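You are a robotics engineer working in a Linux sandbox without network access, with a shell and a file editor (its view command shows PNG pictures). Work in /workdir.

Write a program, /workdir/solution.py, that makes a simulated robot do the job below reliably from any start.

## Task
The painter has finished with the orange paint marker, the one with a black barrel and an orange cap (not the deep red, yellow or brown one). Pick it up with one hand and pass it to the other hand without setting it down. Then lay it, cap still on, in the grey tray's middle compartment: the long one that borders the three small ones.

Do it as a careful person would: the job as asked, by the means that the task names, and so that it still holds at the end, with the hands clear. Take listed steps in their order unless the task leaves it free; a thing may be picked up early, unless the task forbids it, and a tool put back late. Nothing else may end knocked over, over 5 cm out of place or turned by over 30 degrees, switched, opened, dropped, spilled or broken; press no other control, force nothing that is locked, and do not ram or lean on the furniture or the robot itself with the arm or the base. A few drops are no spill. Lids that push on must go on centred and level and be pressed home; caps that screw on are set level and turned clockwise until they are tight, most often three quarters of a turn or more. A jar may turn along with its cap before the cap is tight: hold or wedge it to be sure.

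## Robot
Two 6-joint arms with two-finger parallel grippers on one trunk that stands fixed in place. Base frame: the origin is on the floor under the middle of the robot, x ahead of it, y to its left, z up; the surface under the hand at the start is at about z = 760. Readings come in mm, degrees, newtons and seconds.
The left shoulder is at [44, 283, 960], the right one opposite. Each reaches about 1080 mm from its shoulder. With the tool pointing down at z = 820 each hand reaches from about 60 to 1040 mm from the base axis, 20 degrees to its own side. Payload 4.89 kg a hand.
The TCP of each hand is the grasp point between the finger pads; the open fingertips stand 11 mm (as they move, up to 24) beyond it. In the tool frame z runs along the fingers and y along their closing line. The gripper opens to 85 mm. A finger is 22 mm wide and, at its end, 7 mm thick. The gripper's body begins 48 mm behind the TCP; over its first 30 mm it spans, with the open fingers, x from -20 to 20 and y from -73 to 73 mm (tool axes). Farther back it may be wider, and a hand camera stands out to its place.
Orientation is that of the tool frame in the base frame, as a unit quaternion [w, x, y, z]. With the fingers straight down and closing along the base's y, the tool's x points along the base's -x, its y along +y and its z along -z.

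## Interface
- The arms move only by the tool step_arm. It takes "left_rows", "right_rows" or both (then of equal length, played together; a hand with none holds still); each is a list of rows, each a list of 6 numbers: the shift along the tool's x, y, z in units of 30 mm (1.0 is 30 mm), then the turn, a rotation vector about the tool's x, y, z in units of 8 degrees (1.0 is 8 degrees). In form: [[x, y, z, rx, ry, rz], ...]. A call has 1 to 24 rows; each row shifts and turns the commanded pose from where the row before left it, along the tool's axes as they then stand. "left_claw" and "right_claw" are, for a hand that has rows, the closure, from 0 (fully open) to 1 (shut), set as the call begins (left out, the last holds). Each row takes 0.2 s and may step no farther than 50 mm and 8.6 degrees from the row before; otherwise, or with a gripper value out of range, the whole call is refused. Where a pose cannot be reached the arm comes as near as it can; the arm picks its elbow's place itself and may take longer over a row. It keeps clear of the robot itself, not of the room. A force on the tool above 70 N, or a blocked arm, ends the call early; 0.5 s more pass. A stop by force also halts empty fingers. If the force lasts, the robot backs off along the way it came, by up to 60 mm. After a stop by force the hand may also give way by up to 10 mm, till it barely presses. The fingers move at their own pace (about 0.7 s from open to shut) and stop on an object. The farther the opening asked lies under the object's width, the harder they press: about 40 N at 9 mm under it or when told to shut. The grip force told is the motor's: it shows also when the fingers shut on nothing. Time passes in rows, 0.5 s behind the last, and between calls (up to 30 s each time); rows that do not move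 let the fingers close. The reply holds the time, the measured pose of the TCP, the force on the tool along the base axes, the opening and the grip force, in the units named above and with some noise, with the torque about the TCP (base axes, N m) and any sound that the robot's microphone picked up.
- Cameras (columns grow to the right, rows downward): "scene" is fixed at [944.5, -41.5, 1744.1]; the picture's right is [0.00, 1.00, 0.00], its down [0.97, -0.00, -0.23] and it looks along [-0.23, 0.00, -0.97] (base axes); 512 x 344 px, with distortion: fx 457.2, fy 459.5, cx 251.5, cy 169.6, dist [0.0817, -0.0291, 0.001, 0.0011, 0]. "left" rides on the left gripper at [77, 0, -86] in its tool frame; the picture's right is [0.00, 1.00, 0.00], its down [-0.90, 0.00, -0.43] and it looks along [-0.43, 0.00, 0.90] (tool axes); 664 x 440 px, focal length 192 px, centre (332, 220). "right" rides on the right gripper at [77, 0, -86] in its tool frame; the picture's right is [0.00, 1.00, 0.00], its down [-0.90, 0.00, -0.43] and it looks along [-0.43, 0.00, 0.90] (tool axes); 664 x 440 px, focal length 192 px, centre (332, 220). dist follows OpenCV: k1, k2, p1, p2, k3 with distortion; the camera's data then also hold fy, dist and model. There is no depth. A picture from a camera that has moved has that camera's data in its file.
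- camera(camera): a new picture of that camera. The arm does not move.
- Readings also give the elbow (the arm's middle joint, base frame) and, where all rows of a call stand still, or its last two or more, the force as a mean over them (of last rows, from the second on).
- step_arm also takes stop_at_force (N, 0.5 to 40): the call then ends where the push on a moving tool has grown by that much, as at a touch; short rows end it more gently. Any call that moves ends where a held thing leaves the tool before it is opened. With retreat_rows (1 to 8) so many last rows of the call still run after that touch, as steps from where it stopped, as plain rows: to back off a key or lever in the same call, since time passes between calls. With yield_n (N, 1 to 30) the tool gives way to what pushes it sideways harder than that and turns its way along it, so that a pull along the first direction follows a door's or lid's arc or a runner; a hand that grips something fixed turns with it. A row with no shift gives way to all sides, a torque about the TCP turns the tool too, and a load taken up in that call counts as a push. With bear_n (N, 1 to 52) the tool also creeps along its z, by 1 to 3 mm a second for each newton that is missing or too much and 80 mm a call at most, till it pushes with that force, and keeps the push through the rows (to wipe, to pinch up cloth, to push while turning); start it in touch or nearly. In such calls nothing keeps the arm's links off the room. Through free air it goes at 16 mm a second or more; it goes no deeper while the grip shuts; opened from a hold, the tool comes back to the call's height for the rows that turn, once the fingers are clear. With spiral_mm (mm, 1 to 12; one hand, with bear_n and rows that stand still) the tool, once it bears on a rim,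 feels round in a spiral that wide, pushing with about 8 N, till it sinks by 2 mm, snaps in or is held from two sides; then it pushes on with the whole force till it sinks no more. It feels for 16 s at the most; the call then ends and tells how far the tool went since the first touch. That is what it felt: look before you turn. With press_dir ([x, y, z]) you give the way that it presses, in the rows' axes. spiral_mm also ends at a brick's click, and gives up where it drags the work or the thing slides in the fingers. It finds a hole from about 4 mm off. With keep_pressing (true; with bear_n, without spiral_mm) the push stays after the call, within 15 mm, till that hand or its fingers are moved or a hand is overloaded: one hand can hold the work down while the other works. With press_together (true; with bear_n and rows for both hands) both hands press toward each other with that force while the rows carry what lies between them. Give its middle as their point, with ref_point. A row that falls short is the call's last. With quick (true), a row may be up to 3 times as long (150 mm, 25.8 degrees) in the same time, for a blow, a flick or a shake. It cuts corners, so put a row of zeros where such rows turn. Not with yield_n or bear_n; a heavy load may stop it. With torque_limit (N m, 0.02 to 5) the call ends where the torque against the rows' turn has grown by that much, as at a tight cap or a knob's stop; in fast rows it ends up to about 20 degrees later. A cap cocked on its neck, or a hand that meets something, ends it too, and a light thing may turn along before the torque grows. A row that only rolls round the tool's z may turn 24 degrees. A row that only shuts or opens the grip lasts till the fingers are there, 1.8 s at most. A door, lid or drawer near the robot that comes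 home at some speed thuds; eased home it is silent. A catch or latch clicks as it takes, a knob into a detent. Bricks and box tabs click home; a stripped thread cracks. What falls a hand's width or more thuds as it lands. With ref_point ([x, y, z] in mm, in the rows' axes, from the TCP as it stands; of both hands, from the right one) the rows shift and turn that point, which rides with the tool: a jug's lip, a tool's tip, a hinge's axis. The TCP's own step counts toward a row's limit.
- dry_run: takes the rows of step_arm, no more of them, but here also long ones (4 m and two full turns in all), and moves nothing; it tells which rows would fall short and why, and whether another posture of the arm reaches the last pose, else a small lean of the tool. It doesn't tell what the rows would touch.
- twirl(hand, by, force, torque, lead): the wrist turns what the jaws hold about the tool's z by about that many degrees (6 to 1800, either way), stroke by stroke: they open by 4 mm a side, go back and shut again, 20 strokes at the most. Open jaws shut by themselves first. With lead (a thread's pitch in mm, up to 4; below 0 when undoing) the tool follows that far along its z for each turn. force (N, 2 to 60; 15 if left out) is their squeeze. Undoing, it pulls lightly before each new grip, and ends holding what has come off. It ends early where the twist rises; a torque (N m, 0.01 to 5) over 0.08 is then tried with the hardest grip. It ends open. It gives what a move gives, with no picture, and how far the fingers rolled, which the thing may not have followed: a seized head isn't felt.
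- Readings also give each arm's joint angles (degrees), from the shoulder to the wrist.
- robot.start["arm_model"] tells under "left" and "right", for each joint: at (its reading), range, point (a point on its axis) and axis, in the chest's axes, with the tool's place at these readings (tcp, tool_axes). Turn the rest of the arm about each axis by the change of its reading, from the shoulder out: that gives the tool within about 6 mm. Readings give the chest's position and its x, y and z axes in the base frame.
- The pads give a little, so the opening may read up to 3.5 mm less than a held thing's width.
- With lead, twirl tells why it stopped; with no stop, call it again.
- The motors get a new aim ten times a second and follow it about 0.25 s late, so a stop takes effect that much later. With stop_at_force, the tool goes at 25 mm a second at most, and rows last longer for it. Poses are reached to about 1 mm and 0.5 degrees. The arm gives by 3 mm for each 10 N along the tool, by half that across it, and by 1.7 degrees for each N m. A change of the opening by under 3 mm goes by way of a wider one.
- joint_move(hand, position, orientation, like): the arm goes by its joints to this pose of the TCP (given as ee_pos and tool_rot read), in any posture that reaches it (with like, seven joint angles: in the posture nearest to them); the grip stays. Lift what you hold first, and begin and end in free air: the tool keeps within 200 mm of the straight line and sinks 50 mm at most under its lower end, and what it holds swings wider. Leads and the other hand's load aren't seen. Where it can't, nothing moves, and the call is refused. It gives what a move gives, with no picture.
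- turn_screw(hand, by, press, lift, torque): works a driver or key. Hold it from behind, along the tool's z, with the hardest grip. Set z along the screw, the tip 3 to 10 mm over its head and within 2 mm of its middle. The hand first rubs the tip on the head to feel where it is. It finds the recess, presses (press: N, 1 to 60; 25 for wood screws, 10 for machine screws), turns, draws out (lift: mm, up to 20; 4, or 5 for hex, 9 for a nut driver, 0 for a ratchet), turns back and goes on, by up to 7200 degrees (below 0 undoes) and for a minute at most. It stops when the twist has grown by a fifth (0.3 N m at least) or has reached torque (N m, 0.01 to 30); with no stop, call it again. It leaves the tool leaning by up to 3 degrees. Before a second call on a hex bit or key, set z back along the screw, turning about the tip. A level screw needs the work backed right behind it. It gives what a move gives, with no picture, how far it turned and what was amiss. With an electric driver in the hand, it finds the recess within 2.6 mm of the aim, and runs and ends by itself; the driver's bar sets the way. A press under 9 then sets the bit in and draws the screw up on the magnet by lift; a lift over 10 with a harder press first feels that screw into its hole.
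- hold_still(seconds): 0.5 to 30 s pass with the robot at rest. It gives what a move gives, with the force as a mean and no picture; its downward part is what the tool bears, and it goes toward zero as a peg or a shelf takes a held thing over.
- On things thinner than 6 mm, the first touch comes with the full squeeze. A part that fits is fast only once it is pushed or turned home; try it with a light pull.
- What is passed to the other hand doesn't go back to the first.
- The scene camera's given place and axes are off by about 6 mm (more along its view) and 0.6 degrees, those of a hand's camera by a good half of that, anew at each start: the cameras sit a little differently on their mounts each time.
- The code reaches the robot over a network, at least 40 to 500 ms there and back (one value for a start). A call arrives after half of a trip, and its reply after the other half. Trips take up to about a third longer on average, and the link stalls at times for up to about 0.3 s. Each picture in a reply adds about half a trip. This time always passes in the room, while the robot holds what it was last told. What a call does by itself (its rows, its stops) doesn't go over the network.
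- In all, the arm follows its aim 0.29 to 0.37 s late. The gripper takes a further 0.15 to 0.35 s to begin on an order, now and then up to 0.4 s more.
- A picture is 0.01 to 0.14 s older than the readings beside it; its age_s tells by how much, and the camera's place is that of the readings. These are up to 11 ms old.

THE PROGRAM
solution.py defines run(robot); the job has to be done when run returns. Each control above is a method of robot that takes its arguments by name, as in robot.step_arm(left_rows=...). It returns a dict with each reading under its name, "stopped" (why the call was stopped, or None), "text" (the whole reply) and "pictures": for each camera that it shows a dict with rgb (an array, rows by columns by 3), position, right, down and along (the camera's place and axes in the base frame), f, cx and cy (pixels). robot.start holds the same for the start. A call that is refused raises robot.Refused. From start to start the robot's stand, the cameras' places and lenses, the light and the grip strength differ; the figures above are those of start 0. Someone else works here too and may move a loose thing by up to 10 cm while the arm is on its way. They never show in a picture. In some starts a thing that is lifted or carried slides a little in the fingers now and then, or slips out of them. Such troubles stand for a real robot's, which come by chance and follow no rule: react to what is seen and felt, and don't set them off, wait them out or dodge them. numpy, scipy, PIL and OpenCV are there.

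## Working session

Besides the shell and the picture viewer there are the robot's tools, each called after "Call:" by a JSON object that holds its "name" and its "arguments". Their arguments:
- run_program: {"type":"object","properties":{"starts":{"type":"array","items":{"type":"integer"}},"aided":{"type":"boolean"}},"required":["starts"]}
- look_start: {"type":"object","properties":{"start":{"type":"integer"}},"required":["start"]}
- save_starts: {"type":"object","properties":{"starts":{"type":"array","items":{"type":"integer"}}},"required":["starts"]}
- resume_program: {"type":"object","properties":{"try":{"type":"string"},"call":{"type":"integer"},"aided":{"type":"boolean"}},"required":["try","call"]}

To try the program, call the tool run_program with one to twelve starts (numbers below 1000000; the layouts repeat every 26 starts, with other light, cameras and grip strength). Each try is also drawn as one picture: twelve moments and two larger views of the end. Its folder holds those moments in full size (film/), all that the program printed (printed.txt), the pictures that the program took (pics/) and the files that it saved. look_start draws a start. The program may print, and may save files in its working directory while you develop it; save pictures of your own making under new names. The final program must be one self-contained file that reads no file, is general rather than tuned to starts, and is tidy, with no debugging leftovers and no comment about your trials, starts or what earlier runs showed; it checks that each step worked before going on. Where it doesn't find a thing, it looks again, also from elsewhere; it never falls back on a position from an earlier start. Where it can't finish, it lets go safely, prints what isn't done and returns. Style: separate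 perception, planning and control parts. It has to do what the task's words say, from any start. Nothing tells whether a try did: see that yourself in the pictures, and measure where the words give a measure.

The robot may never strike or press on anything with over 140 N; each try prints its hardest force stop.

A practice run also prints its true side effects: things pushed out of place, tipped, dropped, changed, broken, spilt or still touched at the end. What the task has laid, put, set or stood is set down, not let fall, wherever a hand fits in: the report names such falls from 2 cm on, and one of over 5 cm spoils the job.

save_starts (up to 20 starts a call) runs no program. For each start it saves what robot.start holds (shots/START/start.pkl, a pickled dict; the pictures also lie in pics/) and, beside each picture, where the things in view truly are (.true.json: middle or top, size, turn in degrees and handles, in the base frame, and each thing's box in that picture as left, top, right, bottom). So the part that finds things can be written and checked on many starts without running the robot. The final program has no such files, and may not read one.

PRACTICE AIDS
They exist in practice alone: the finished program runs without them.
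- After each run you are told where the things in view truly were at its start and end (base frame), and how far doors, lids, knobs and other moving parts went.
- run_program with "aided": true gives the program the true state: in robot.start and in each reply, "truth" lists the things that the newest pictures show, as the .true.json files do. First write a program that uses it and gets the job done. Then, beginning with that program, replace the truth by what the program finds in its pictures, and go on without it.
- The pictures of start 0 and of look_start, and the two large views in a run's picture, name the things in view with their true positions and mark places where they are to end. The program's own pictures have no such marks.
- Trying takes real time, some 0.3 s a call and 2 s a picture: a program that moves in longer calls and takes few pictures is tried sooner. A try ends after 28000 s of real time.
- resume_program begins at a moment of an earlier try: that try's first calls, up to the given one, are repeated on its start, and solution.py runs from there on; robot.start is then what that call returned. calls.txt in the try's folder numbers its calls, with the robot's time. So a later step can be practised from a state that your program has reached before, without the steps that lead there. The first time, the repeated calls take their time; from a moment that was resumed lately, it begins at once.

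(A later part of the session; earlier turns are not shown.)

Call:
{"name": "run_program", "arguments": {"starts": [5150,19024,73306,116490,205677,318248,429915,551362,604781,777033,852196,940528]}}

```text
start 5150: the program ran to its end; ended at 98 s after 61 calls; force stops 0; side effects: none; picture: runs/025_start5150/film.png
truly, at the start (base frame, mm): orange paint marker middle [848.0, 156.0, 767.0], turned -123.0 degrees; tray top [910.0, -94.0, 764.0], turned 0.0 degrees; ruler middle [500.0, -150.0, 761.0], turned -90.0 degrees; drawing pencil middle [570.0, -150.0, 764.0], turned -90.0 degrees; title card middle [675.0, -225.0, 762.0]; eraser middle [700.0, -120.0, 766.0], turned -164.0 degrees; ink pad middle [710.0, -375.0, 768.0], turned -90.0 degrees; paper test strip middle [762.0, 169.0, 761.0]; pink marker cap middle [778.0, 311.0, 768.0], turned 147.0 degrees; pink paint marker middle [806.0, 261.0, 766.0], turned -110.0 degrees; daisy sketch card middle [690.0, -35.0, 762.0]; plum paint marker middle [744.0, 412.0, 767.0], turned -125.0 degrees; white paint marker middle [758.0, 399.0, 768.0], turned -155.0 degrees; stained backing sheet middle [776.0, 380.0, 760.0]; yellow paint marker middle [843.0, 206.0, 767.0], turned -123.0 degrees; white marker cap middle [775.0, 444.0, 769.0], turned -155.0 degrees
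truly, at the end (base frame, mm): orange paint marker middle [893.0, -92.0, 771.0], turned -89.0 degrees; tray top [910.0, -93.0, 764.0], turned 0.0 degrees; ruler middle [500.0, -150.0, 761.0], turned -90.0 degrees; ink pad middle [710.0, -375.0, 768.0], turned -90.0 degrees; drawing pencil middle [570.0, -150.0, 764.0], turned -90.0 degrees; title card middle [675.0, -225.0, 762.0]; plum paint marker middle [744.0, 412.0, 767.0], turned -125.0 degrees; white paint marker middle [758.0, 399.0, 768.0], turned -155.0 degrees; pink marker cap middle [778.0, 311.0, 768.0], turned 147.0 degrees; stained backing sheet middle [776.0, 380.0, 760.0]; eraser middle [700.0, -120.0, 766.0], turned -164.0 degrees; plum marker cap middle [763.0, 457.0, 769.0], turned -126.0 degrees; white marker cap middle [775.0, 444.0, 769.0], turned -155.0 degrees; paper test strip middle [762.0, 169.0, 761.0]; pink paint marker middle [806.0, 261.0, 766.0], turned -110.0 degrees; flower painting middle [818.0, 384.0, 762.0]
truly, parts that move: desk lamp switch slides from 0 (shut) to 2 (open) mm: -0 at the start, -0 to -0 on the way, -0 at the end
Done: the orange marker lies in the tray's middle compartment.

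start 19024: the program ran to its end; ended at 112 s after 61 calls; force stops 0; side effects: none; picture: runs/025_start19024/film.png
truly, at the start (base frame, mm): orange paint marker middle [898.0, 106.0, 767.0], turned -123.0 degrees; tray top [960.0, -144.0, 764.0], turned 0.0 degrees; drawing pencil middle [620.0, -200.0, 764.0], turned -90.0 degrees; title card middle [725.0, -275.0, 762.0]; ruler middle [550.0, -200.0, 761.0], turned -90.0 degrees; ink pad middle [760.0, -425.0, 768.0], turned -90.0 degrees; eraser middle [750.0, -170.0, 766.0], turned -164.0 degrees; plum paint marker middle [794.0, 362.0, 767.0], turned -125.0 degrees; white paint marker middle [808.0, 349.0, 768.0], turned -155.0 degrees; pink marker cap middle [828.0, 261.0, 768.0], turned 147.0 degrees; daisy sketch card middle [740.0, -85.0, 762.0]; stained backing sheet middle [826.0, 330.0, 760.0]; wooden stamp middle [885.0, -465.0, 791.0], turned -10.0 degrees; paper test strip middle [812.0, 119.0, 761.0]; pink paint marker middle [856.0, 211.0, 766.0], turned -110.0 degrees; plum marker cap middle [813.0, 407.0, 769.0], turned -126.0 degrees
truly, at the end (base frame, mm): orange paint marker middle [941.0, -131.0, 771.0], turned -2.0 degrees; tray top [960.0, -143.0, 764.0], turned 0.0 degrees; ruler middle [550.0, -200.0, 761.0], turned -90.0 degrees; drawing pencil middle [620.0, -200.0, 764.0], turned -90.0 degrees; title card middle [725.0, -275.0, 762.0]; ink pad middle [760.0, -425.0, 768.0], turned -90.0 degrees; plum paint marker middle [794.0, 362.0, 767.0], turned -125.0 degrees; eraser middle [750.0, -170.0, 766.0], turned -164.0 degrees; white paint marker middle [808.0, 349.0, 768.0], turned -155.0 degrees; plum marker cap middle [813.0, 407.0, 769.0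], turned -126.0 degrees; stained backing sheet middle [826.0, 330.0, 760.0]; pink marker cap middle [828.0, 261.0, 768.0], turned 147.0 degrees; white marker cap middle [825.0, 394.0, 769.0], turned -155.0 degrees; daisy sketch card middle [740.0, -85.0, 762.0]; flower painting middle [868.0, 334.0, 762.0]; dark blue marker cap middle [842.0, 478.0, 767.0], turned -37.0 degrees
truly, parts that move: desk lamp switch slides from 0 (shut) to 2 (open) mm: -0 at the start, -0 to -0 on the way, -0 at the end
Done: the orange marker lies in the tray's middle compartment.

start 73306: the program ran to its end; ended at 104 s after 61 calls; force stops 0; side effects: none; picture: runs/025_start73306/film.png
truly, at the start (base frame, mm): orange paint marker middle [848.0, 156.0, 767.0], turned -123.0 degrees; tray top [910.0, -94.0, 764.0], turned 0.0 degrees; plum paint marker middle [744.0, 412.0, 767.0], turned -125.0 degrees; pink marker cap middle [778.0, 311.0, 768.0], turned 147.0 degrees; white paint marker middle [758.0, 399.0, 768.0], turned -155.0 degrees; stained backing sheet middle [776.0, 380.0, 760.0]; pink paint marker middle [806.0, 261.0, 766.0], turned -110.0 degrees; plum marker cap middle [763.0, 457.0, 769.0], turned -126.0 degrees; white marker cap middle [775.0, 444.0, 769.0], turned -155.0 degrees; paper test strip middle [762.0, 169.0, 761.0]; flower painting middle [818.0, 384.0, 762.0]; ruler middle [500.0, -150.0, 761.0], turned -90.0 degrees; drawing pencil middle [570.0, -150.0, 764.0], turned -90.0 degrees; yellow paint marker middle [843.0, 206.0, 767.0], turned -123.0 degrees; yellow marker cap middle [870.0, 246.0, 767.0], turned -123.0 degrees; red paint marker middle [875.0, 225.0, 767.0], turned -126.0 degrees
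truly, at the end (base frame, mm): orange paint marker middle [892.0, -95.0, 771.0], turned -90.0 degrees; tray top [910.0, -95.0, 764.0], turned 0.0 degrees; ruler middle [500.0, -150.0, 761.0], turned -90.0 degrees; drawing pencil middle [570.0, -150.0, 764.0], turned -90.0 degrees; ink pad middle [710.0, -375.0, 768.0], turned -90.0 degrees; title card middle [675.0, -225.0, 762.0]; plum paint marker middle [744.0, 412.0, 767.0], turned -125.0 degrees; white paint marker middle [758.0, 399.0, 768.0], turned -155.0 degrees; pink marker cap middle [778.0, 311.0, 768.0], turned 147.0 degrees; stained backing sheet middle [776.0, 380.0, 760.0]; eraser middle [700.0, -120.0, 766.0], turned -164.0 degrees; plum marker cap middle [763.0, 457.0, 769.0], turned -126.0 degrees; white marker cap middle [775.0, 444.0, 769.0], turned -155.0 degrees; paper test strip middle [762.0, 169.0, 761.0]; pink paint marker middle [806.0, 261.0, 766.0], turned -110.0 degrees; flower painting middle [818.0, 384.0, 762.0]
truly, parts that move: desk lamp switch slides from 0 (shut) to 2 (open) mm: -0 at the start, -0 to -0 on the way, -0 at the end
Done: the orange marker lies in the tray's middle compartment.

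start 116490: the program ran to its end; ended at 108 s after 61 calls; force stops 0; side effects: none; picture: runs/025_start116490/film.png
truly, at the start (base frame, mm): orange paint marker middle [898.0, 156.0, 767.0], turned -123.0 degrees; tray top [960.0, -94.0, 764.0], turned 0.0 degrees; ruler middle [550.0, -150.0, 761.0], turned -90.0 degrees; drawing pencil middle [620.0, -150.0, 764.0], turned -90.0 degrees; title card middle [725.0, -225.0, 762.0]; eraser middle [750.0, -120.0, 766.0], turned -164.0 degrees; ink pad middle [760.0, -375.0, 768.0], turned -90.0 degrees; daisy sketch card middle [740.0, -35.0, 762.0]; paper test strip middle [812.0, 169.0, 761.0]; pink marker cap middle [828.0, 311.0, 768.0], turned 147.0 degrees; pink paint marker middle [856.0, 261.0, 766.0], turned -110.0 degrees; plum paint marker middle [794.0, 412.0, 767.0], turned -125.0 degrees; white paint marker middle [808.0, 399.0, 768.0], turned -155.0 degrees; stained backing sheet middle [826.0, 380.0, 760.0]; yellow paint marker middle [893.0, 206.0, 767.0], turned -123.0 degrees; plum marker cap middle [813.0, 457.0, 769.0], turned -126.0 degrees
truly, at the end (base frame, mm): orange paint marker middle [941.0, -88.0, 771.0], turned -90.0 degrees; tray top [960.0, -94.0, 764.0], turned 0.0 degrees; ruler middle [550.0, -150.0, 761.0], turned -90.0 degrees; drawing pencil middle [620.0, -150.0, 764.0], turned -90.0 degrees; ink pad middle [760.0, -375.0, 768.0], turned -90.0 degrees; title card middle [725.0, -225.0, 762.0]; plum paint marker middle [794.0, 412.0, 767.0], turned -125.0 degrees; white paint marker middle [808.0, 399.0, 768.0], turned -155.0 degrees; pink marker cap middle [828.0, 311.0, 768.0], turned 147.0 degrees; eraser middle [750.0, -120.0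, 766.0], turned -164.0 degrees; stained backing sheet middle [826.0, 380.0, 760.0]; plum marker cap middle [813.0, 457.0, 769.0], turned -126.0 degrees; white marker cap middle [825.0, 444.0, 769.0], turned -155.0 degrees; paper test strip middle [812.0, 169.0, 761.0]; pink paint marker middle [856.0, 261.0, 766.0], turned -110.0 degrees; flower painting middle [868.0, 384.0, 762.0]
truly, parts that move: desk lamp switch slides from 0 (shut) to 2 (open) mm: -0 at the start, -0 to -0 on the way, -0 at the end
Done: the orange marker lies in the tray's middle compartment.

start 205677: the program ran to its end; ended at 104 s after 61 calls; force stops 0; side effects: none; picture: runs/025_start205677/film.png
truly, at the start (base frame, mm): orange paint marker middle [848.0, 156.0, 767.0], turned -123.0 degrees; tray top [910.0, -94.0, 764.0], turned 0.0 degrees; ink pad middle [710.0, -375.0, 768.0], turned -90.0 degrees; title card middle [675.0, -225.0, 762.0]; wooden stamp middle [835.0, -415.0, 791.0], turned -10.0 degrees; pink marker cap middle [778.0, 311.0, 768.0], turned 147.0 degrees; white paint marker middle [758.0, 399.0, 768.0], turned -155.0 degrees; plum paint marker middle [744.0, 412.0, 767.0], turned -125.0 degrees; pink paint marker middle [806.0, 261.0, 766.0], turned -110.0 degrees; eraser middle [700.0, -120.0, 766.0], turned -164.0 degrees; stained backing sheet middle [776.0, 380.0, 760.0]; drawing pencil middle [570.0, -150.0, 764.0], turned -90.0 degrees; paper test strip middle [762.0, 169.0, 761.0]; flower painting middle [818.0, 384.0, 762.0]; white marker cap middle [775.0, 444.0, 769.0], turned -155.0 degrees; plum marker cap middle [763.0, 457.0, 769.0], turned -126.0 degrees
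truly, at the end (base frame, mm): orange paint marker middle [893.0, -91.0, 771.0], turned -90.0 degrees; tray top [910.0, -94.0, 764.0], turned 0.0 degrees; ruler middle [500.0, -150.0, 761.0], turned -90.0 degrees; ink pad middle [710.0, -375.0, 768.0], turned -90.0 degrees; drawing pencil middle [570.0, -150.0, 764.0], turned -90.0 degrees; title card middle [675.0, -225.0, 762.0]; plum paint marker middle [744.0, 412.0, 767.0], turned -125.0 degrees; white paint marker middle [758.0, 399.0, 768.0], turned -155.0 degrees; pink marker cap middle [778.0, 311.0, 768.0], turned 147.0 degrees; stained backing sheet middle [776.0, 380.0, 760.0]; eraser middle [700.0, -120.0, 766.0], turned -164.0 degrees; plum marker cap middle [763.0, 457.0, 769.0], turned -126.0 degrees; white marker cap middle [775.0, 444.0, 769.0], turned -155.0 degrees; paper test strip middle [762.0, 169.0, 761.0]; pink paint marker middle [806.0, 261.0, 766.0], turned -110.0 degrees; flower painting middle [818.0, 384.0, 762.0]
truly, parts that move: desk lamp switch slides from 0 (shut) to 2 (open) mm: -0 at the start, -0 to -0 on the way, -0 at the end
Done: the orange marker lies in the tray's middle compartment.

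start 318248: the program ran to its end; ended at 99 s after 61 calls; force stops 0; side effects: none; picture: runs/025_start318248/film.png
truly, at the start (base frame, mm): orange paint marker middle [898.0, 106.0, 767.0], turned -123.0 degrees; tray top [960.0, -144.0, 764.0], turned 0.0 degrees; pink marker cap middle [828.0, 261.0, 768.0], turned 147.0 degrees; drawing pencil middle [620.0, -200.0, 764.0], turned -90.0 degrees; paper test strip middle [812.0, 119.0, 761.0]; ruler middle [550.0, -200.0, 761.0], turned -90.0 degrees; pink paint marker middle [856.0, 211.0, 766.0], turned -110.0 degrees; title card middle [725.0, -275.0, 762.0]; white paint marker middle [808.0, 349.0, 768.0], turned -155.0 degrees; plum paint marker middle [794.0, 362.0, 767.0], turned -125.0 degrees; stained backing sheet middle [826.0, 330.0, 760.0]; yellow paint marker middle [893.0, 156.0, 767.0], turned -123.0 degrees; eraser middle [750.0, -170.0, 766.0], turned -164.0 degrees; ink pad middle [760.0, -425.0, 768.0], turned -90.0 degrees; flower painting middle [868.0, 334.0, 762.0]; white marker cap middle [825.0, 394.0, 769.0], turned -155.0 degrees
truly, at the end (base frame, mm): orange paint marker middle [942.0, -143.0, 771.0], turned -91.0 degrees; tray top [960.0, -142.0, 764.0], turned 0.0 degrees; ruler middle [550.0, -200.0, 761.0], turned -90.0 degrees; drawing pencil middle [620.0, -200.0, 764.0], turned -90.0 degrees; title card middle [725.0, -275.0, 762.0]; ink pad middle [760.0, -425.0, 768.0], turned -90.0 degrees; plum paint marker middle [794.0, 362.0, 767.0], turned -125.0 degrees; eraser middle [750.0, -170.0, 766.0], turned -164.0 degrees; white paint marker middle [808.0, 349.0, 768.0], turned -155.0 degrees; plum marker cap middle [813.0, 407.0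, 769.0], turned -126.0 degrees; stained backing sheet middle [826.0, 330.0, 760.0]; pink marker cap middle [828.0, 261.0, 768.0], turned 147.0 degrees; white marker cap middle [825.0, 394.0, 769.0], turned -155.0 degrees; daisy sketch card middle [740.0, -85.0, 762.0]; dark blue marker cap middle [842.0, 478.0, 767.0], turned -37.0 degrees; flower painting middle [868.0, 334.0, 762.0]
truly, parts that move: desk lamp switch slides from 0 (shut) to 2 (open) mm: -0 at the start, -0 to -0 on the way, -0 at the end
Done: the orange marker lies in the tray's middle compartment.

start 429915: the program ran to its end; ended at 98 s after 61 calls; force stops 0; side effects: none; picture: runs/025_start429915/film.png
truly, at the start (base frame, mm): orange paint marker middle [898.0, 156.0, 767.0], turned -123.0 degrees; tray top [960.0, -94.0, 764.0], turned 0.0 degrees; drawing pencil middle [620.0, -150.0, 764.0], turned -90.0 degrees; ruler middle [550.0, -150.0, 761.0], turned -90.0 degrees; title card middle [725.0, -225.0, 762.0]; eraser middle [750.0, -120.0, 766.0], turned -164.0 degrees; plum paint marker middle [794.0, 412.0, 767.0], turned -125.0 degrees; ink pad middle [760.0, -375.0, 768.0], turned -90.0 degrees; white paint marker middle [808.0, 399.0, 768.0], turned -155.0 degrees; pink marker cap middle [828.0, 311.0, 768.0], turned 147.0 degrees; stained backing sheet middle [826.0, 380.0, 760.0]; plum marker cap middle [813.0, 457.0, 769.0], turned -126.0 degrees; white marker cap middle [825.0, 444.0, 769.0], turned -155.0 degrees; daisy sketch card middle [740.0, -35.0, 762.0]; pink paint marker middle [856.0, 261.0, 766.0], turned -110.0 degrees; flower painting middle [868.0, 384.0, 762.0]
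truly, at the end (base frame, mm): orange paint marker middle [942.0, -83.0, 771.0], turned -2.0 degrees; tray top [960.0, -94.0, 764.0], turned 0.0 degrees; ruler middle [550.0, -150.0, 761.0], turned -90.0 degrees; drawing pencil middle [620.0, -150.0, 764.0], turned -90.0 degrees; ink pad middle [760.0, -375.0, 768.0], turned -90.0 degrees; title card middle [725.0, -225.0, 762.0]; plum paint marker middle [794.0, 412.0, 767.0], turned -125.0 degrees; white paint marker middle [808.0, 399.0, 768.0], turned -155.0 degrees; pink marker cap middle [828.0, 311.0, 768.0], turned 147.0 degrees; eraser middle [750.0, -120.0, 766.0], turned -164.0 degrees; stained backing sheet middle [826.0, 380.0, 760.0]; plum marker cap middle [813.0, 457.0, 769.0], turned -126.0 degrees; white marker cap middle [825.0, 444.0, 769.0], turned -155.0 degrees; paper test strip middle [812.0, 169.0, 761.0]; pink paint marker middle [856.0, 261.0, 766.0], turned -110.0 degrees; flower painting middle [868.0, 384.0, 762.0]
truly, parts that move: desk lamp switch slides from 0 (shut) to 2 (open) mm: -0 at the start, -0 to -0 on the way, -0 at the end
Done: the orange marker lies in the tray's middle compartment.

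start 551362: the program ran to its end; ended at 109 s after 61 calls; force stops 0; side effects: none; picture: runs/025_start551362/film.png
truly, at the start (base frame, mm): orange paint marker middle [798.0, 106.0, 767.0], turned -123.0 degrees; tray top [860.0, -144.0, 764.0], turned 0.0 degrees; title card middle [625.0, -275.0, 762.0]; ink pad middle [660.0, -425.0, 768.0], turned -90.0 degrees; wooden stamp middle [785.0, -465.0, 791.0], turned -10.0 degrees; eraser middle [650.0, -170.0, 766.0], turned -164.0 degrees; drawing pencil middle [520.0, -200.0, 764.0], turned -90.0 degrees; pink marker cap middle [728.0, 261.0, 768.0], turned 147.0 degrees; white paint marker middle [708.0, 349.0, 768.0], turned -155.0 degrees; plum paint marker middle [694.0, 362.0, 767.0], turned -125.0 degrees; pink paint marker middle [756.0, 211.0, 766.0], turned -110.0 degrees; stained backing sheet middle [726.0, 330.0, 760.0]; paper test strip middle [712.0, 119.0, 761.0]; ruler middle [450.0, -200.0, 761.0], turned -90.0 degrees; daisy sketch card middle [640.0, -85.0, 762.0]; white marker cap middle [725.0, 394.0, 769.0], turned -155.0 degrees
truly, at the end (base frame, mm): orange paint marker middle [843.0, -145.0, 771.0], turned -90.0 degrees; tray top [860.0, -146.0, 764.0], turned 0.0 degrees; drawing pencil middle [520.0, -200.0, 764.0], turned -90.0 degrees; title card middle [625.0, -275.0, 762.0]; ruler middle [450.0, -200.0, 761.0], turned -90.0 degrees; ink pad middle [660.0, -425.0, 768.0], turned -90.0 degrees; plum paint marker middle [694.0, 362.0, 767.0], turned -125.0 degrees; white paint marker middle [708.0, 349.0, 768.0], turned -155.0 degrees; eraser middle [650.0, -170.0, 766.0], turned -164.0 degrees; plum marker cap middle [713.0, 407.0, 769.0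], turned -126.0 degrees; stained backing sheet middle [726.0, 330.0, 760.0]; pink marker cap middle [728.0, 261.0, 768.0], turned 147.0 degrees; white marker cap middle [725.0, 394.0, 769.0], turned -155.0 degrees; flower painting middle [768.0, 334.0, 762.0]; dark blue marker cap middle [742.0, 478.0, 767.0], turned -37.0 degrees; pink paint marker middle [756.0, 211.0, 766.0], turned -110.0 degrees
truly, parts that move: desk lamp switch slides from 0 (shut) to 2 (open) mm: -0 at the start, -0 to -0 on the way, -0 at the end
Done: the orange marker lies in the tray's middle compartment.

start 604781: the program ran to its end; ended at 97 s after 60 calls; force stops 0; side effects: none; picture: runs/025_start604781/film.png
truly, at the start (base frame, mm): orange paint marker middle [798.0, 106.0, 767.0], turned -123.0 degrees; tray top [860.0, -144.0, 764.0], turned 0.0 degrees; drawing pencil middle [520.0, -200.0, 764.0], turned -90.0 degrees; title card middle [625.0, -275.0, 762.0]; ruler middle [450.0, -200.0, 761.0], turned -90.0 degrees; eraser middle [650.0, -170.0, 766.0], turned -164.0 degrees; daisy sketch card middle [640.0, -85.0, 762.0]; ink pad middle [660.0, -425.0, 768.0], turned -90.0 degrees; pink marker cap middle [728.0, 261.0, 768.0], turned 147.0 degrees; plum paint marker middle [694.0, 362.0, 767.0], turned -125.0 degrees; white paint marker middle [708.0, 349.0, 768.0], turned -155.0 degrees; paper test strip middle [712.0, 119.0, 761.0]; pink paint marker middle [756.0, 211.0, 766.0], turned -110.0 degrees; stained backing sheet middle [726.0, 330.0, 760.0]; marker tray middle [860.0, -160.0, 777.0], turned 0.0 degrees; wooden stamp middle [785.0, -465.0, 791.0], turned -10.0 degrees
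truly, at the end (base frame, mm): orange paint marker middle [840.0, -142.0, 771.0], turned -90.0 degrees; tray top [860.0, -144.0, 764.0], turned 0.0 degrees; drawing pencil middle [520.0, -200.0, 764.0], turned -90.0 degrees; title card middle [625.0, -275.0, 762.0]; ruler middle [450.0, -200.0, 761.0], turned -90.0 degrees; ink pad middle [660.0, -425.0, 768.0], turned -90.0 degrees; plum paint marker middle [694.0, 362.0, 767.0], turned -125.0 degrees; white paint marker middle [708.0, 349.0, 768.0], turned -155.0 degrees; eraser middle [650.0, -170.0, 766.0], turned -164.0 degrees; plum marker cap middle [713.0, 407.0, 769.0], turned -126.0 degrees; stained backing sheet middle [726.0, 330.0, 760.0]; pink marker cap middle [728.0, 261.0, 768.0], turned 147.0 degrees; white marker cap middle [725.0, 394.0, 769.0], turned -155.0 degrees; flower painting middle [768.0, 334.0, 762.0]; dark blue marker cap middle [742.0, 478.0, 767.0], turned -37.0 degrees; pink paint marker middle [756.0, 211.0, 766.0], turned -110.0 degrees
truly, parts that move: desk lamp switch slides from 0 (shut) to 2 (open) mm: -0 at the start, -0 to -0 on the way, -0 at the end
Done: the orange marker lies in the tray's middle compartment.

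start 777033: the program ran to its end; ended at 103 s after 61 calls; force stops 0; side effects: none; picture: runs/025_start777033/film.png
truly, at the start (base frame, mm): orange paint marker middle [898.0, 106.0, 767.0], turned -123.0 degrees; tray top [960.0, -144.0, 764.0], turned 0.0 degrees; title card middle [725.0, -275.0, 762.0]; ink pad middle [760.0, -425.0, 768.0], turned -90.0 degrees; drawing pencil middle [620.0, -200.0, 764.0], turned -90.0 degrees; ruler middle [550.0, -200.0, 761.0], turned -90.0 degrees; eraser middle [750.0, -170.0, 766.0], turned -164.0 degrees; wooden stamp middle [885.0, -465.0, 791.0], turned -10.0 degrees; plum paint marker middle [794.0, 362.0, 767.0], turned -125.0 degrees; white paint marker middle [808.0, 349.0, 768.0], turned -155.0 degrees; daisy sketch card middle [740.0, -85.0, 762.0]; pink marker cap middle [828.0, 261.0, 768.0], turned 147.0 degrees; stained backing sheet middle [826.0, 330.0, 760.0]; plum marker cap middle [813.0, 407.0, 769.0], turned -126.0 degrees; white marker cap middle [825.0, 394.0, 769.0], turned -155.0 degrees; pink paint marker middle [856.0, 211.0, 766.0], turned -110.0 degrees
truly, at the end (base frame, mm): orange paint marker middle [941.0, -144.0, 771.0], turned -89.0 degrees; tray top [960.0, -144.0, 764.0], turned 0.0 degrees; ruler middle [550.0, -200.0, 761.0], turned -90.0 degrees; drawing pencil middle [620.0, -200.0, 764.0], turned -90.0 degrees; title card middle [725.0, -275.0, 762.0]; ink pad middle [760.0, -425.0, 768.0], turned -90.0 degrees; plum paint marker middle [794.0, 362.0, 767.0], turned -125.0 degrees; eraser middle [750.0, -170.0, 766.0], turned -164.0 degrees; white paint marker middle [808.0, 349.0, 768.0], turned -155.0 degrees; plum marker cap middle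 [813.0, 407.0, 769.0], turned -126.0 degrees; stained backing sheet middle [826.0, 330.0, 760.0]; pink marker cap middle [828.0, 261.0, 768.0], turned 147.0 degrees; white marker cap middle [825.0, 394.0, 769.0], turned -155.0 degrees; daisy sketch card middle [740.0, -85.0, 762.0]; flower painting middle [868.0, 334.0, 762.0]; dark blue marker cap middle [842.0, 478.0, 767.0], turned -37.0 degrees
truly, parts that move: desk lamp switch slides from 0 (shut) to 2 (open) mm: -0 at the start, -0 to -0 on the way, -0 at the end
Done: the orange marker lies in the tray's middle compartment.

start 852196: the program ran to its end; ended at 121 s after 61 calls; force stops 0; side effects: none; picture: runs/025_start852196/film.png
truly, at the start (base frame, mm): orange paint marker middle [898.0, 156.0, 767.0], turned -123.0 degrees; tray top [960.0, -94.0, 764.0], turned 0.0 degrees; ruler middle [550.0, -150.0, 761.0], turned -90.0 degrees; drawing pencil middle [620.0, -150.0, 764.0], turned -90.0 degrees; title card middle [725.0, -225.0, 762.0]; eraser middle [750.0, -120.0, 766.0], turned -164.0 degrees; ink pad middle [760.0, -375.0, 768.0], turned -90.0 degrees; daisy sketch card middle [740.0, -35.0, 762.0]; plum paint marker middle [794.0, 412.0, 767.0], turned -125.0 degrees
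truly, at the end (base frame, mm): orange paint marker middle [940.0, -93.0, 771.0], turned -91.0 degrees; tray top [960.0, -95.0, 764.0], turned 0.0 degrees; ruler middle [550.0, -150.0, 761.0], turned -90.0 degrees; drawing pencil middle [620.0, -150.0, 764.0], turned -90.0 degrees; ink pad middle [760.0, -375.0, 768.0], turned -90.0 degrees; title card middle [725.0, -225.0, 762.0]; plum paint marker middle [794.0, 412.0, 767.0], turned -125.0 degrees; white paint marker middle [808.0, 399.0, 768.0], turned -155.0 degrees; pink marker cap middle [828.0, 311.0, 768.0], turned 147.0 degrees; eraser middle [750.0, -120.0, 766.0], turned -164.0 degrees; stained backing sheet middle [826.0, 380.0, 760.0]; plum marker cap middle [813.0, 457.0, 769.0], turned -126.0 degrees; white marker cap middle [825.0, 444.0, 769.0], turned -155.0 degrees; paper test strip middle [812.0, 169.0, 761.0]; pink paint marker middle [856.0, 261.0, 766.0], turned -110.0 degrees; flower painting middle [868.0, 384.0, 762.0]
truly, parts that move: desk lamp switch slides from 0 (shut) to 2 (open) mm: -0 at the start, -0 to -0 on the way, -0 at the end
Done: the orange marker lies in the tray's middle compartment.

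start 940528: the program ran to its end; ended at 108 s after 61 calls; force stops 0; side effects: none; picture: runs/025_start940528/film.png
truly, at the start (base frame, mm): orange paint marker middle [848.0, 106.0, 767.0], turned -123.0 degrees; tray top [910.0, -144.0, 764.0], turned 0.0 degrees; title card middle [675.0, -275.0, 762.0]; drawing pencil middle [570.0, -200.0, 764.0], turned -90.0 degrees; ruler middle [500.0, -200.0, 761.0], turned -90.0 degrees; ink pad middle [710.0, -425.0, 768.0], turned -90.0 degrees; eraser middle [700.0, -170.0, 766.0], turned -164.0 degrees; daisy sketch card middle [690.0, -85.0, 762.0]; wooden stamp middle [835.0, -465.0, 791.0], turned -10.0 degrees; plum paint marker middle [744.0, 362.0, 767.0], turned -125.0 degrees; pink marker cap middle [778.0, 261.0, 768.0], turned 147.0 degrees; white paint marker middle [758.0, 349.0, 768.0], turned -155.0 degrees; paper test strip middle [762.0, 119.0, 761.0]; stained backing sheet middle [776.0, 330.0, 760.0]; pink paint marker middle [806.0, 211.0, 766.0], turned -110.0 degrees; plum marker cap middle [763.0, 407.0, 769.0], turned -126.0 degrees
truly, at the end (base frame, mm): orange paint marker middle [892.0, -142.0, 771.0], turned -90.0 degrees; tray top [910.0, -144.0, 764.0], turned 0.0 degrees; ruler middle [500.0, -200.0, 761.0], turned -90.0 degrees; drawing pencil middle [570.0, -200.0, 764.0], turned -90.0 degrees; title card middle [675.0, -275.0, 762.0]; ink pad middle [710.0, -425.0, 768.0], turned -90.0 degrees; plum paint marker middle [744.0, 362.0, 767.0], turned -125.0 degrees; white paint marker middle [758.0, 349.0, 768.0], turned -155.0 degrees; eraser middle [700.0, -170.0, 766.0], turned -164.0 degrees; plum marker cap middle [763.0, 407.0, 769.0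], turned -126.0 degrees; stained backing sheet middle [776.0, 330.0, 760.0]; pink marker cap middle [778.0, 261.0, 768.0], turned 147.0 degrees; white marker cap middle [775.0, 394.0, 769.0], turned -155.0 degrees; daisy sketch card middle [690.0, -85.0, 762.0]; flower painting middle [818.0, 334.0, 762.0]; dark blue marker cap middle [792.0, 478.0, 767.0], turned -37.0 degrees
truly, parts that move: desk lamp switch slides from 0 (shut) to 2 (open) mm: -0 at the start, -0 to -0 on the way, -0 at the end
Done: the orange marker lies in the tray's middle compartment.
```

```bash
cd /workdir && md5sum solution.py runs/025_start*/solution.py runs/024_start*/solution.py | awk '{print $1}' | uniq -c; cat runs/025_start*/printed.txt | sort | uniq -c; echo; echo 604781; sed -n 22,61p runs/025_start604781/calls.txt | awk '{printf "%s:%s@%s ",$1,$4,$2}'; echo; echo 551362; sed -n 22,61p runs/025_start551362/calls.txt | awk '{printf "%s:%s@%s ",$1,$4,$2}'; python3 - <<'E'
import glob,cv2,numpy as np
ims=[]
for d in sorted(glob.glob('runs/025_start*'),key=lambda d:int(d.split('start')[1])):
    f=sorted(glob.glob(f'{d}/pics/*right*.png'))[-1]
    im=cv2.resize(cv2.imread(f)[20:260,200:464],None,fx=1.3,fy=1.3,interpolation=cv2.INTER_CUBIC)
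    cv2.putText(im,d.split('start')[1],(5,20),0,0.7,(0,255,255),2); ims.append(im)
cv2.imwrite('dev/a.png',np.vstack([np.hstack(ims[i:i+4]) for i in range(0,12,4)]))
E
```

```text
     14 3d6ed998b8a5ed4d985835606ea9159d
     12 Done: the orange marker lies in the tray's middle compartment.

604781
22:camera@32.2 23:step_arm@34.5 24:camera@34.6 25:step_arm@35.9 26:step_arm@38.6 27:camera@38.7 28:step_arm@40.1 29:step_arm@41.8 30:step_arm@42.8 31:step_arm@44.1 32:step_arm@45.7 33:step_arm@51.3 34:step_arm@52.4 35:step_arm@56.8 36:step_arm@58.2 37:camera@58.2 38:step_arm@59.5 39:camera@59.6 40:step_arm@60.6 41:step_arm@62.6 42:step_arm@64.0 43:step_arm@65.6 44:step_arm@67.4 45:step_arm@68.7 46:step_arm@70.1 47:step_arm@74.9 48:camera@74.9 49:step_arm@80.2 50:camera@80.3 51:step_arm@82.5 52:step_arm@85.1 53:hold_still@86.2 54:step_arm@87.6 55:step_arm@89.1 56:step_arm@90.9 57:camera@91.0 58:step_arm@93.6 59:camera@93.7 60:step_arm@96.9 
551362
22:camera@36.8 23:step_arm@39.2 24:camera@39.4 25:step_arm@40.8 26:step_arm@43.9 27:step_arm@45.0 28:camera@45.2 29:step_arm@46.9 30:step_arm@48.6 31:step_arm@49.9 32:step_arm@51.4 33:step_arm@53.1 34:step_arm@58.8 35:step_arm@60.0 36:step_arm@64.5 37:step_arm@66.0 38:camera@66.3 39:step_arm@67.8 40:camera@68.1 41:step_arm@69.4 42:step_arm@71.5 43:step_arm@73.0 44:step_arm@74.6 45:step_arm@76.3 46:step_arm@77.8 47:step_arm@79.3 48:step_arm@84.2 49:camera@84.4 50:step_arm@89.9 51:camera@90.2 52:step_arm@92.8 53:step_arm@95.6 54:hold_still@96.8 55:step_arm@98.3 56:step_arm@100.0 57:step_arm@101.9 58:camera@102.2 59:step_arm@104.8 60:camera@105.1 61:step_arm@108.4 
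```

View /workdir/dev/a.png

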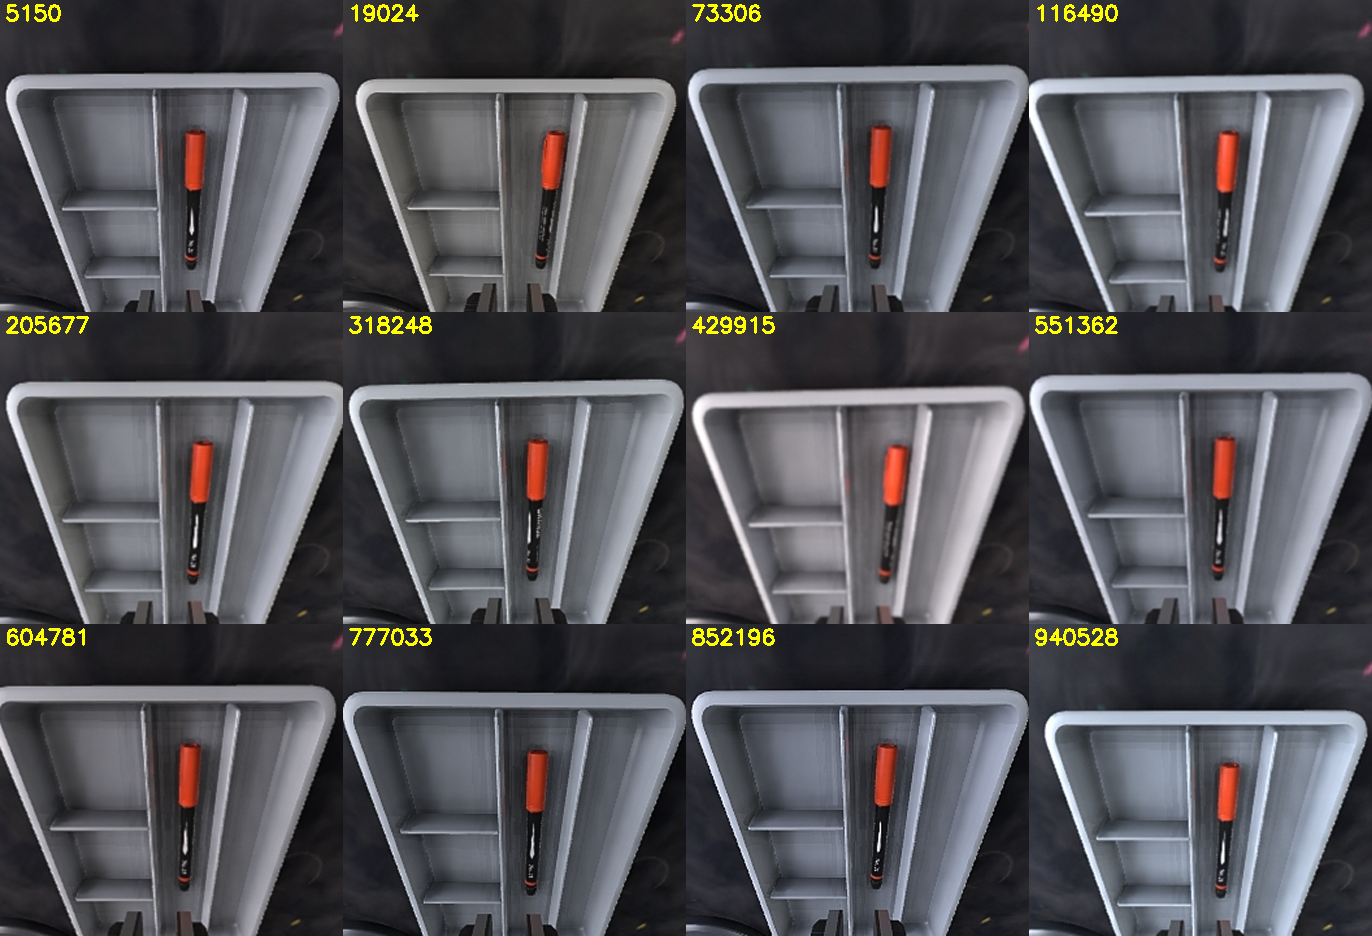

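View /workdir/runs/025_start604781/film.png

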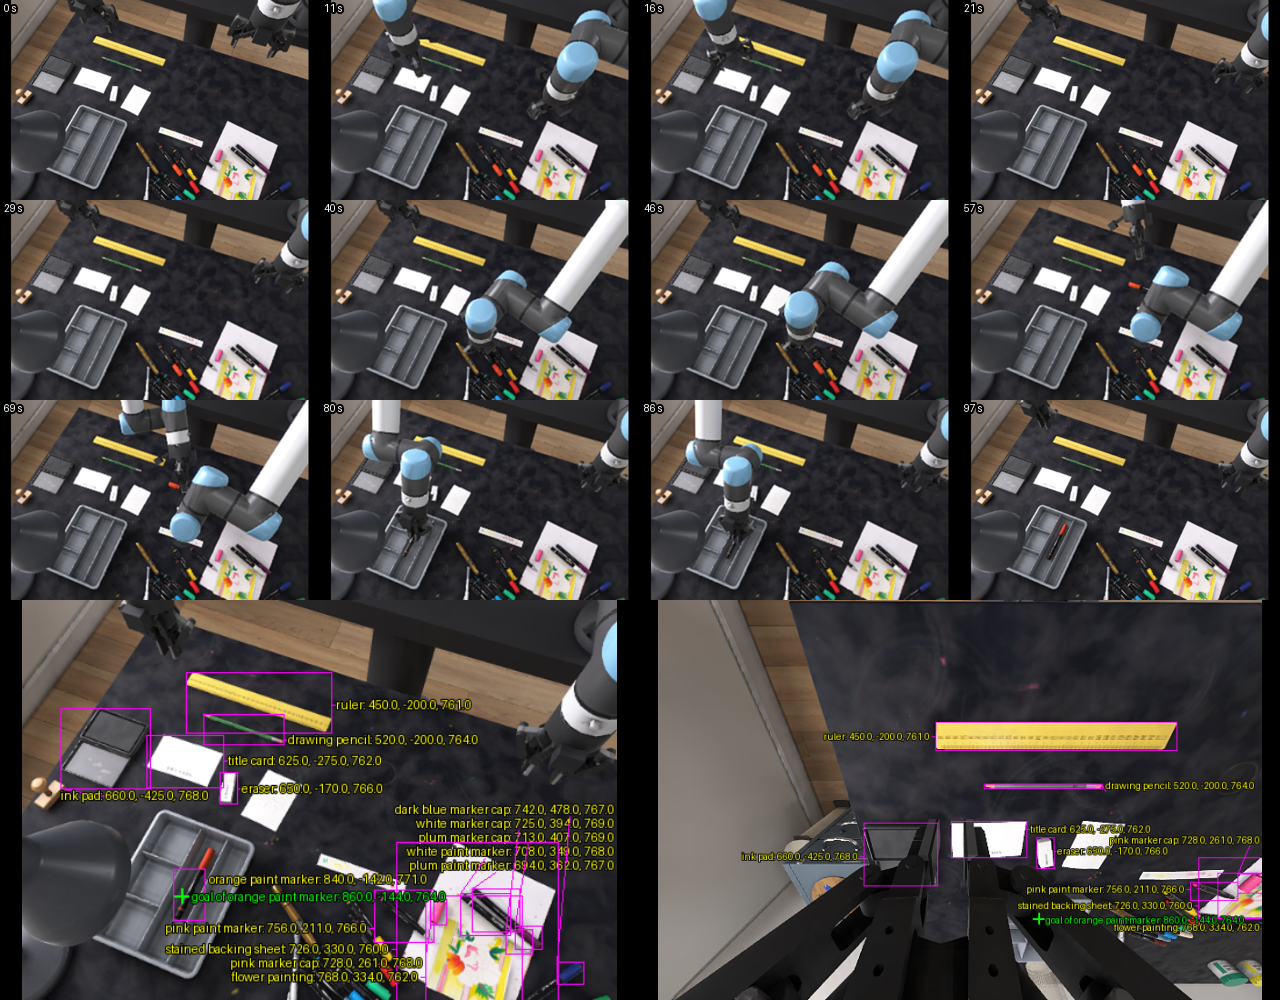

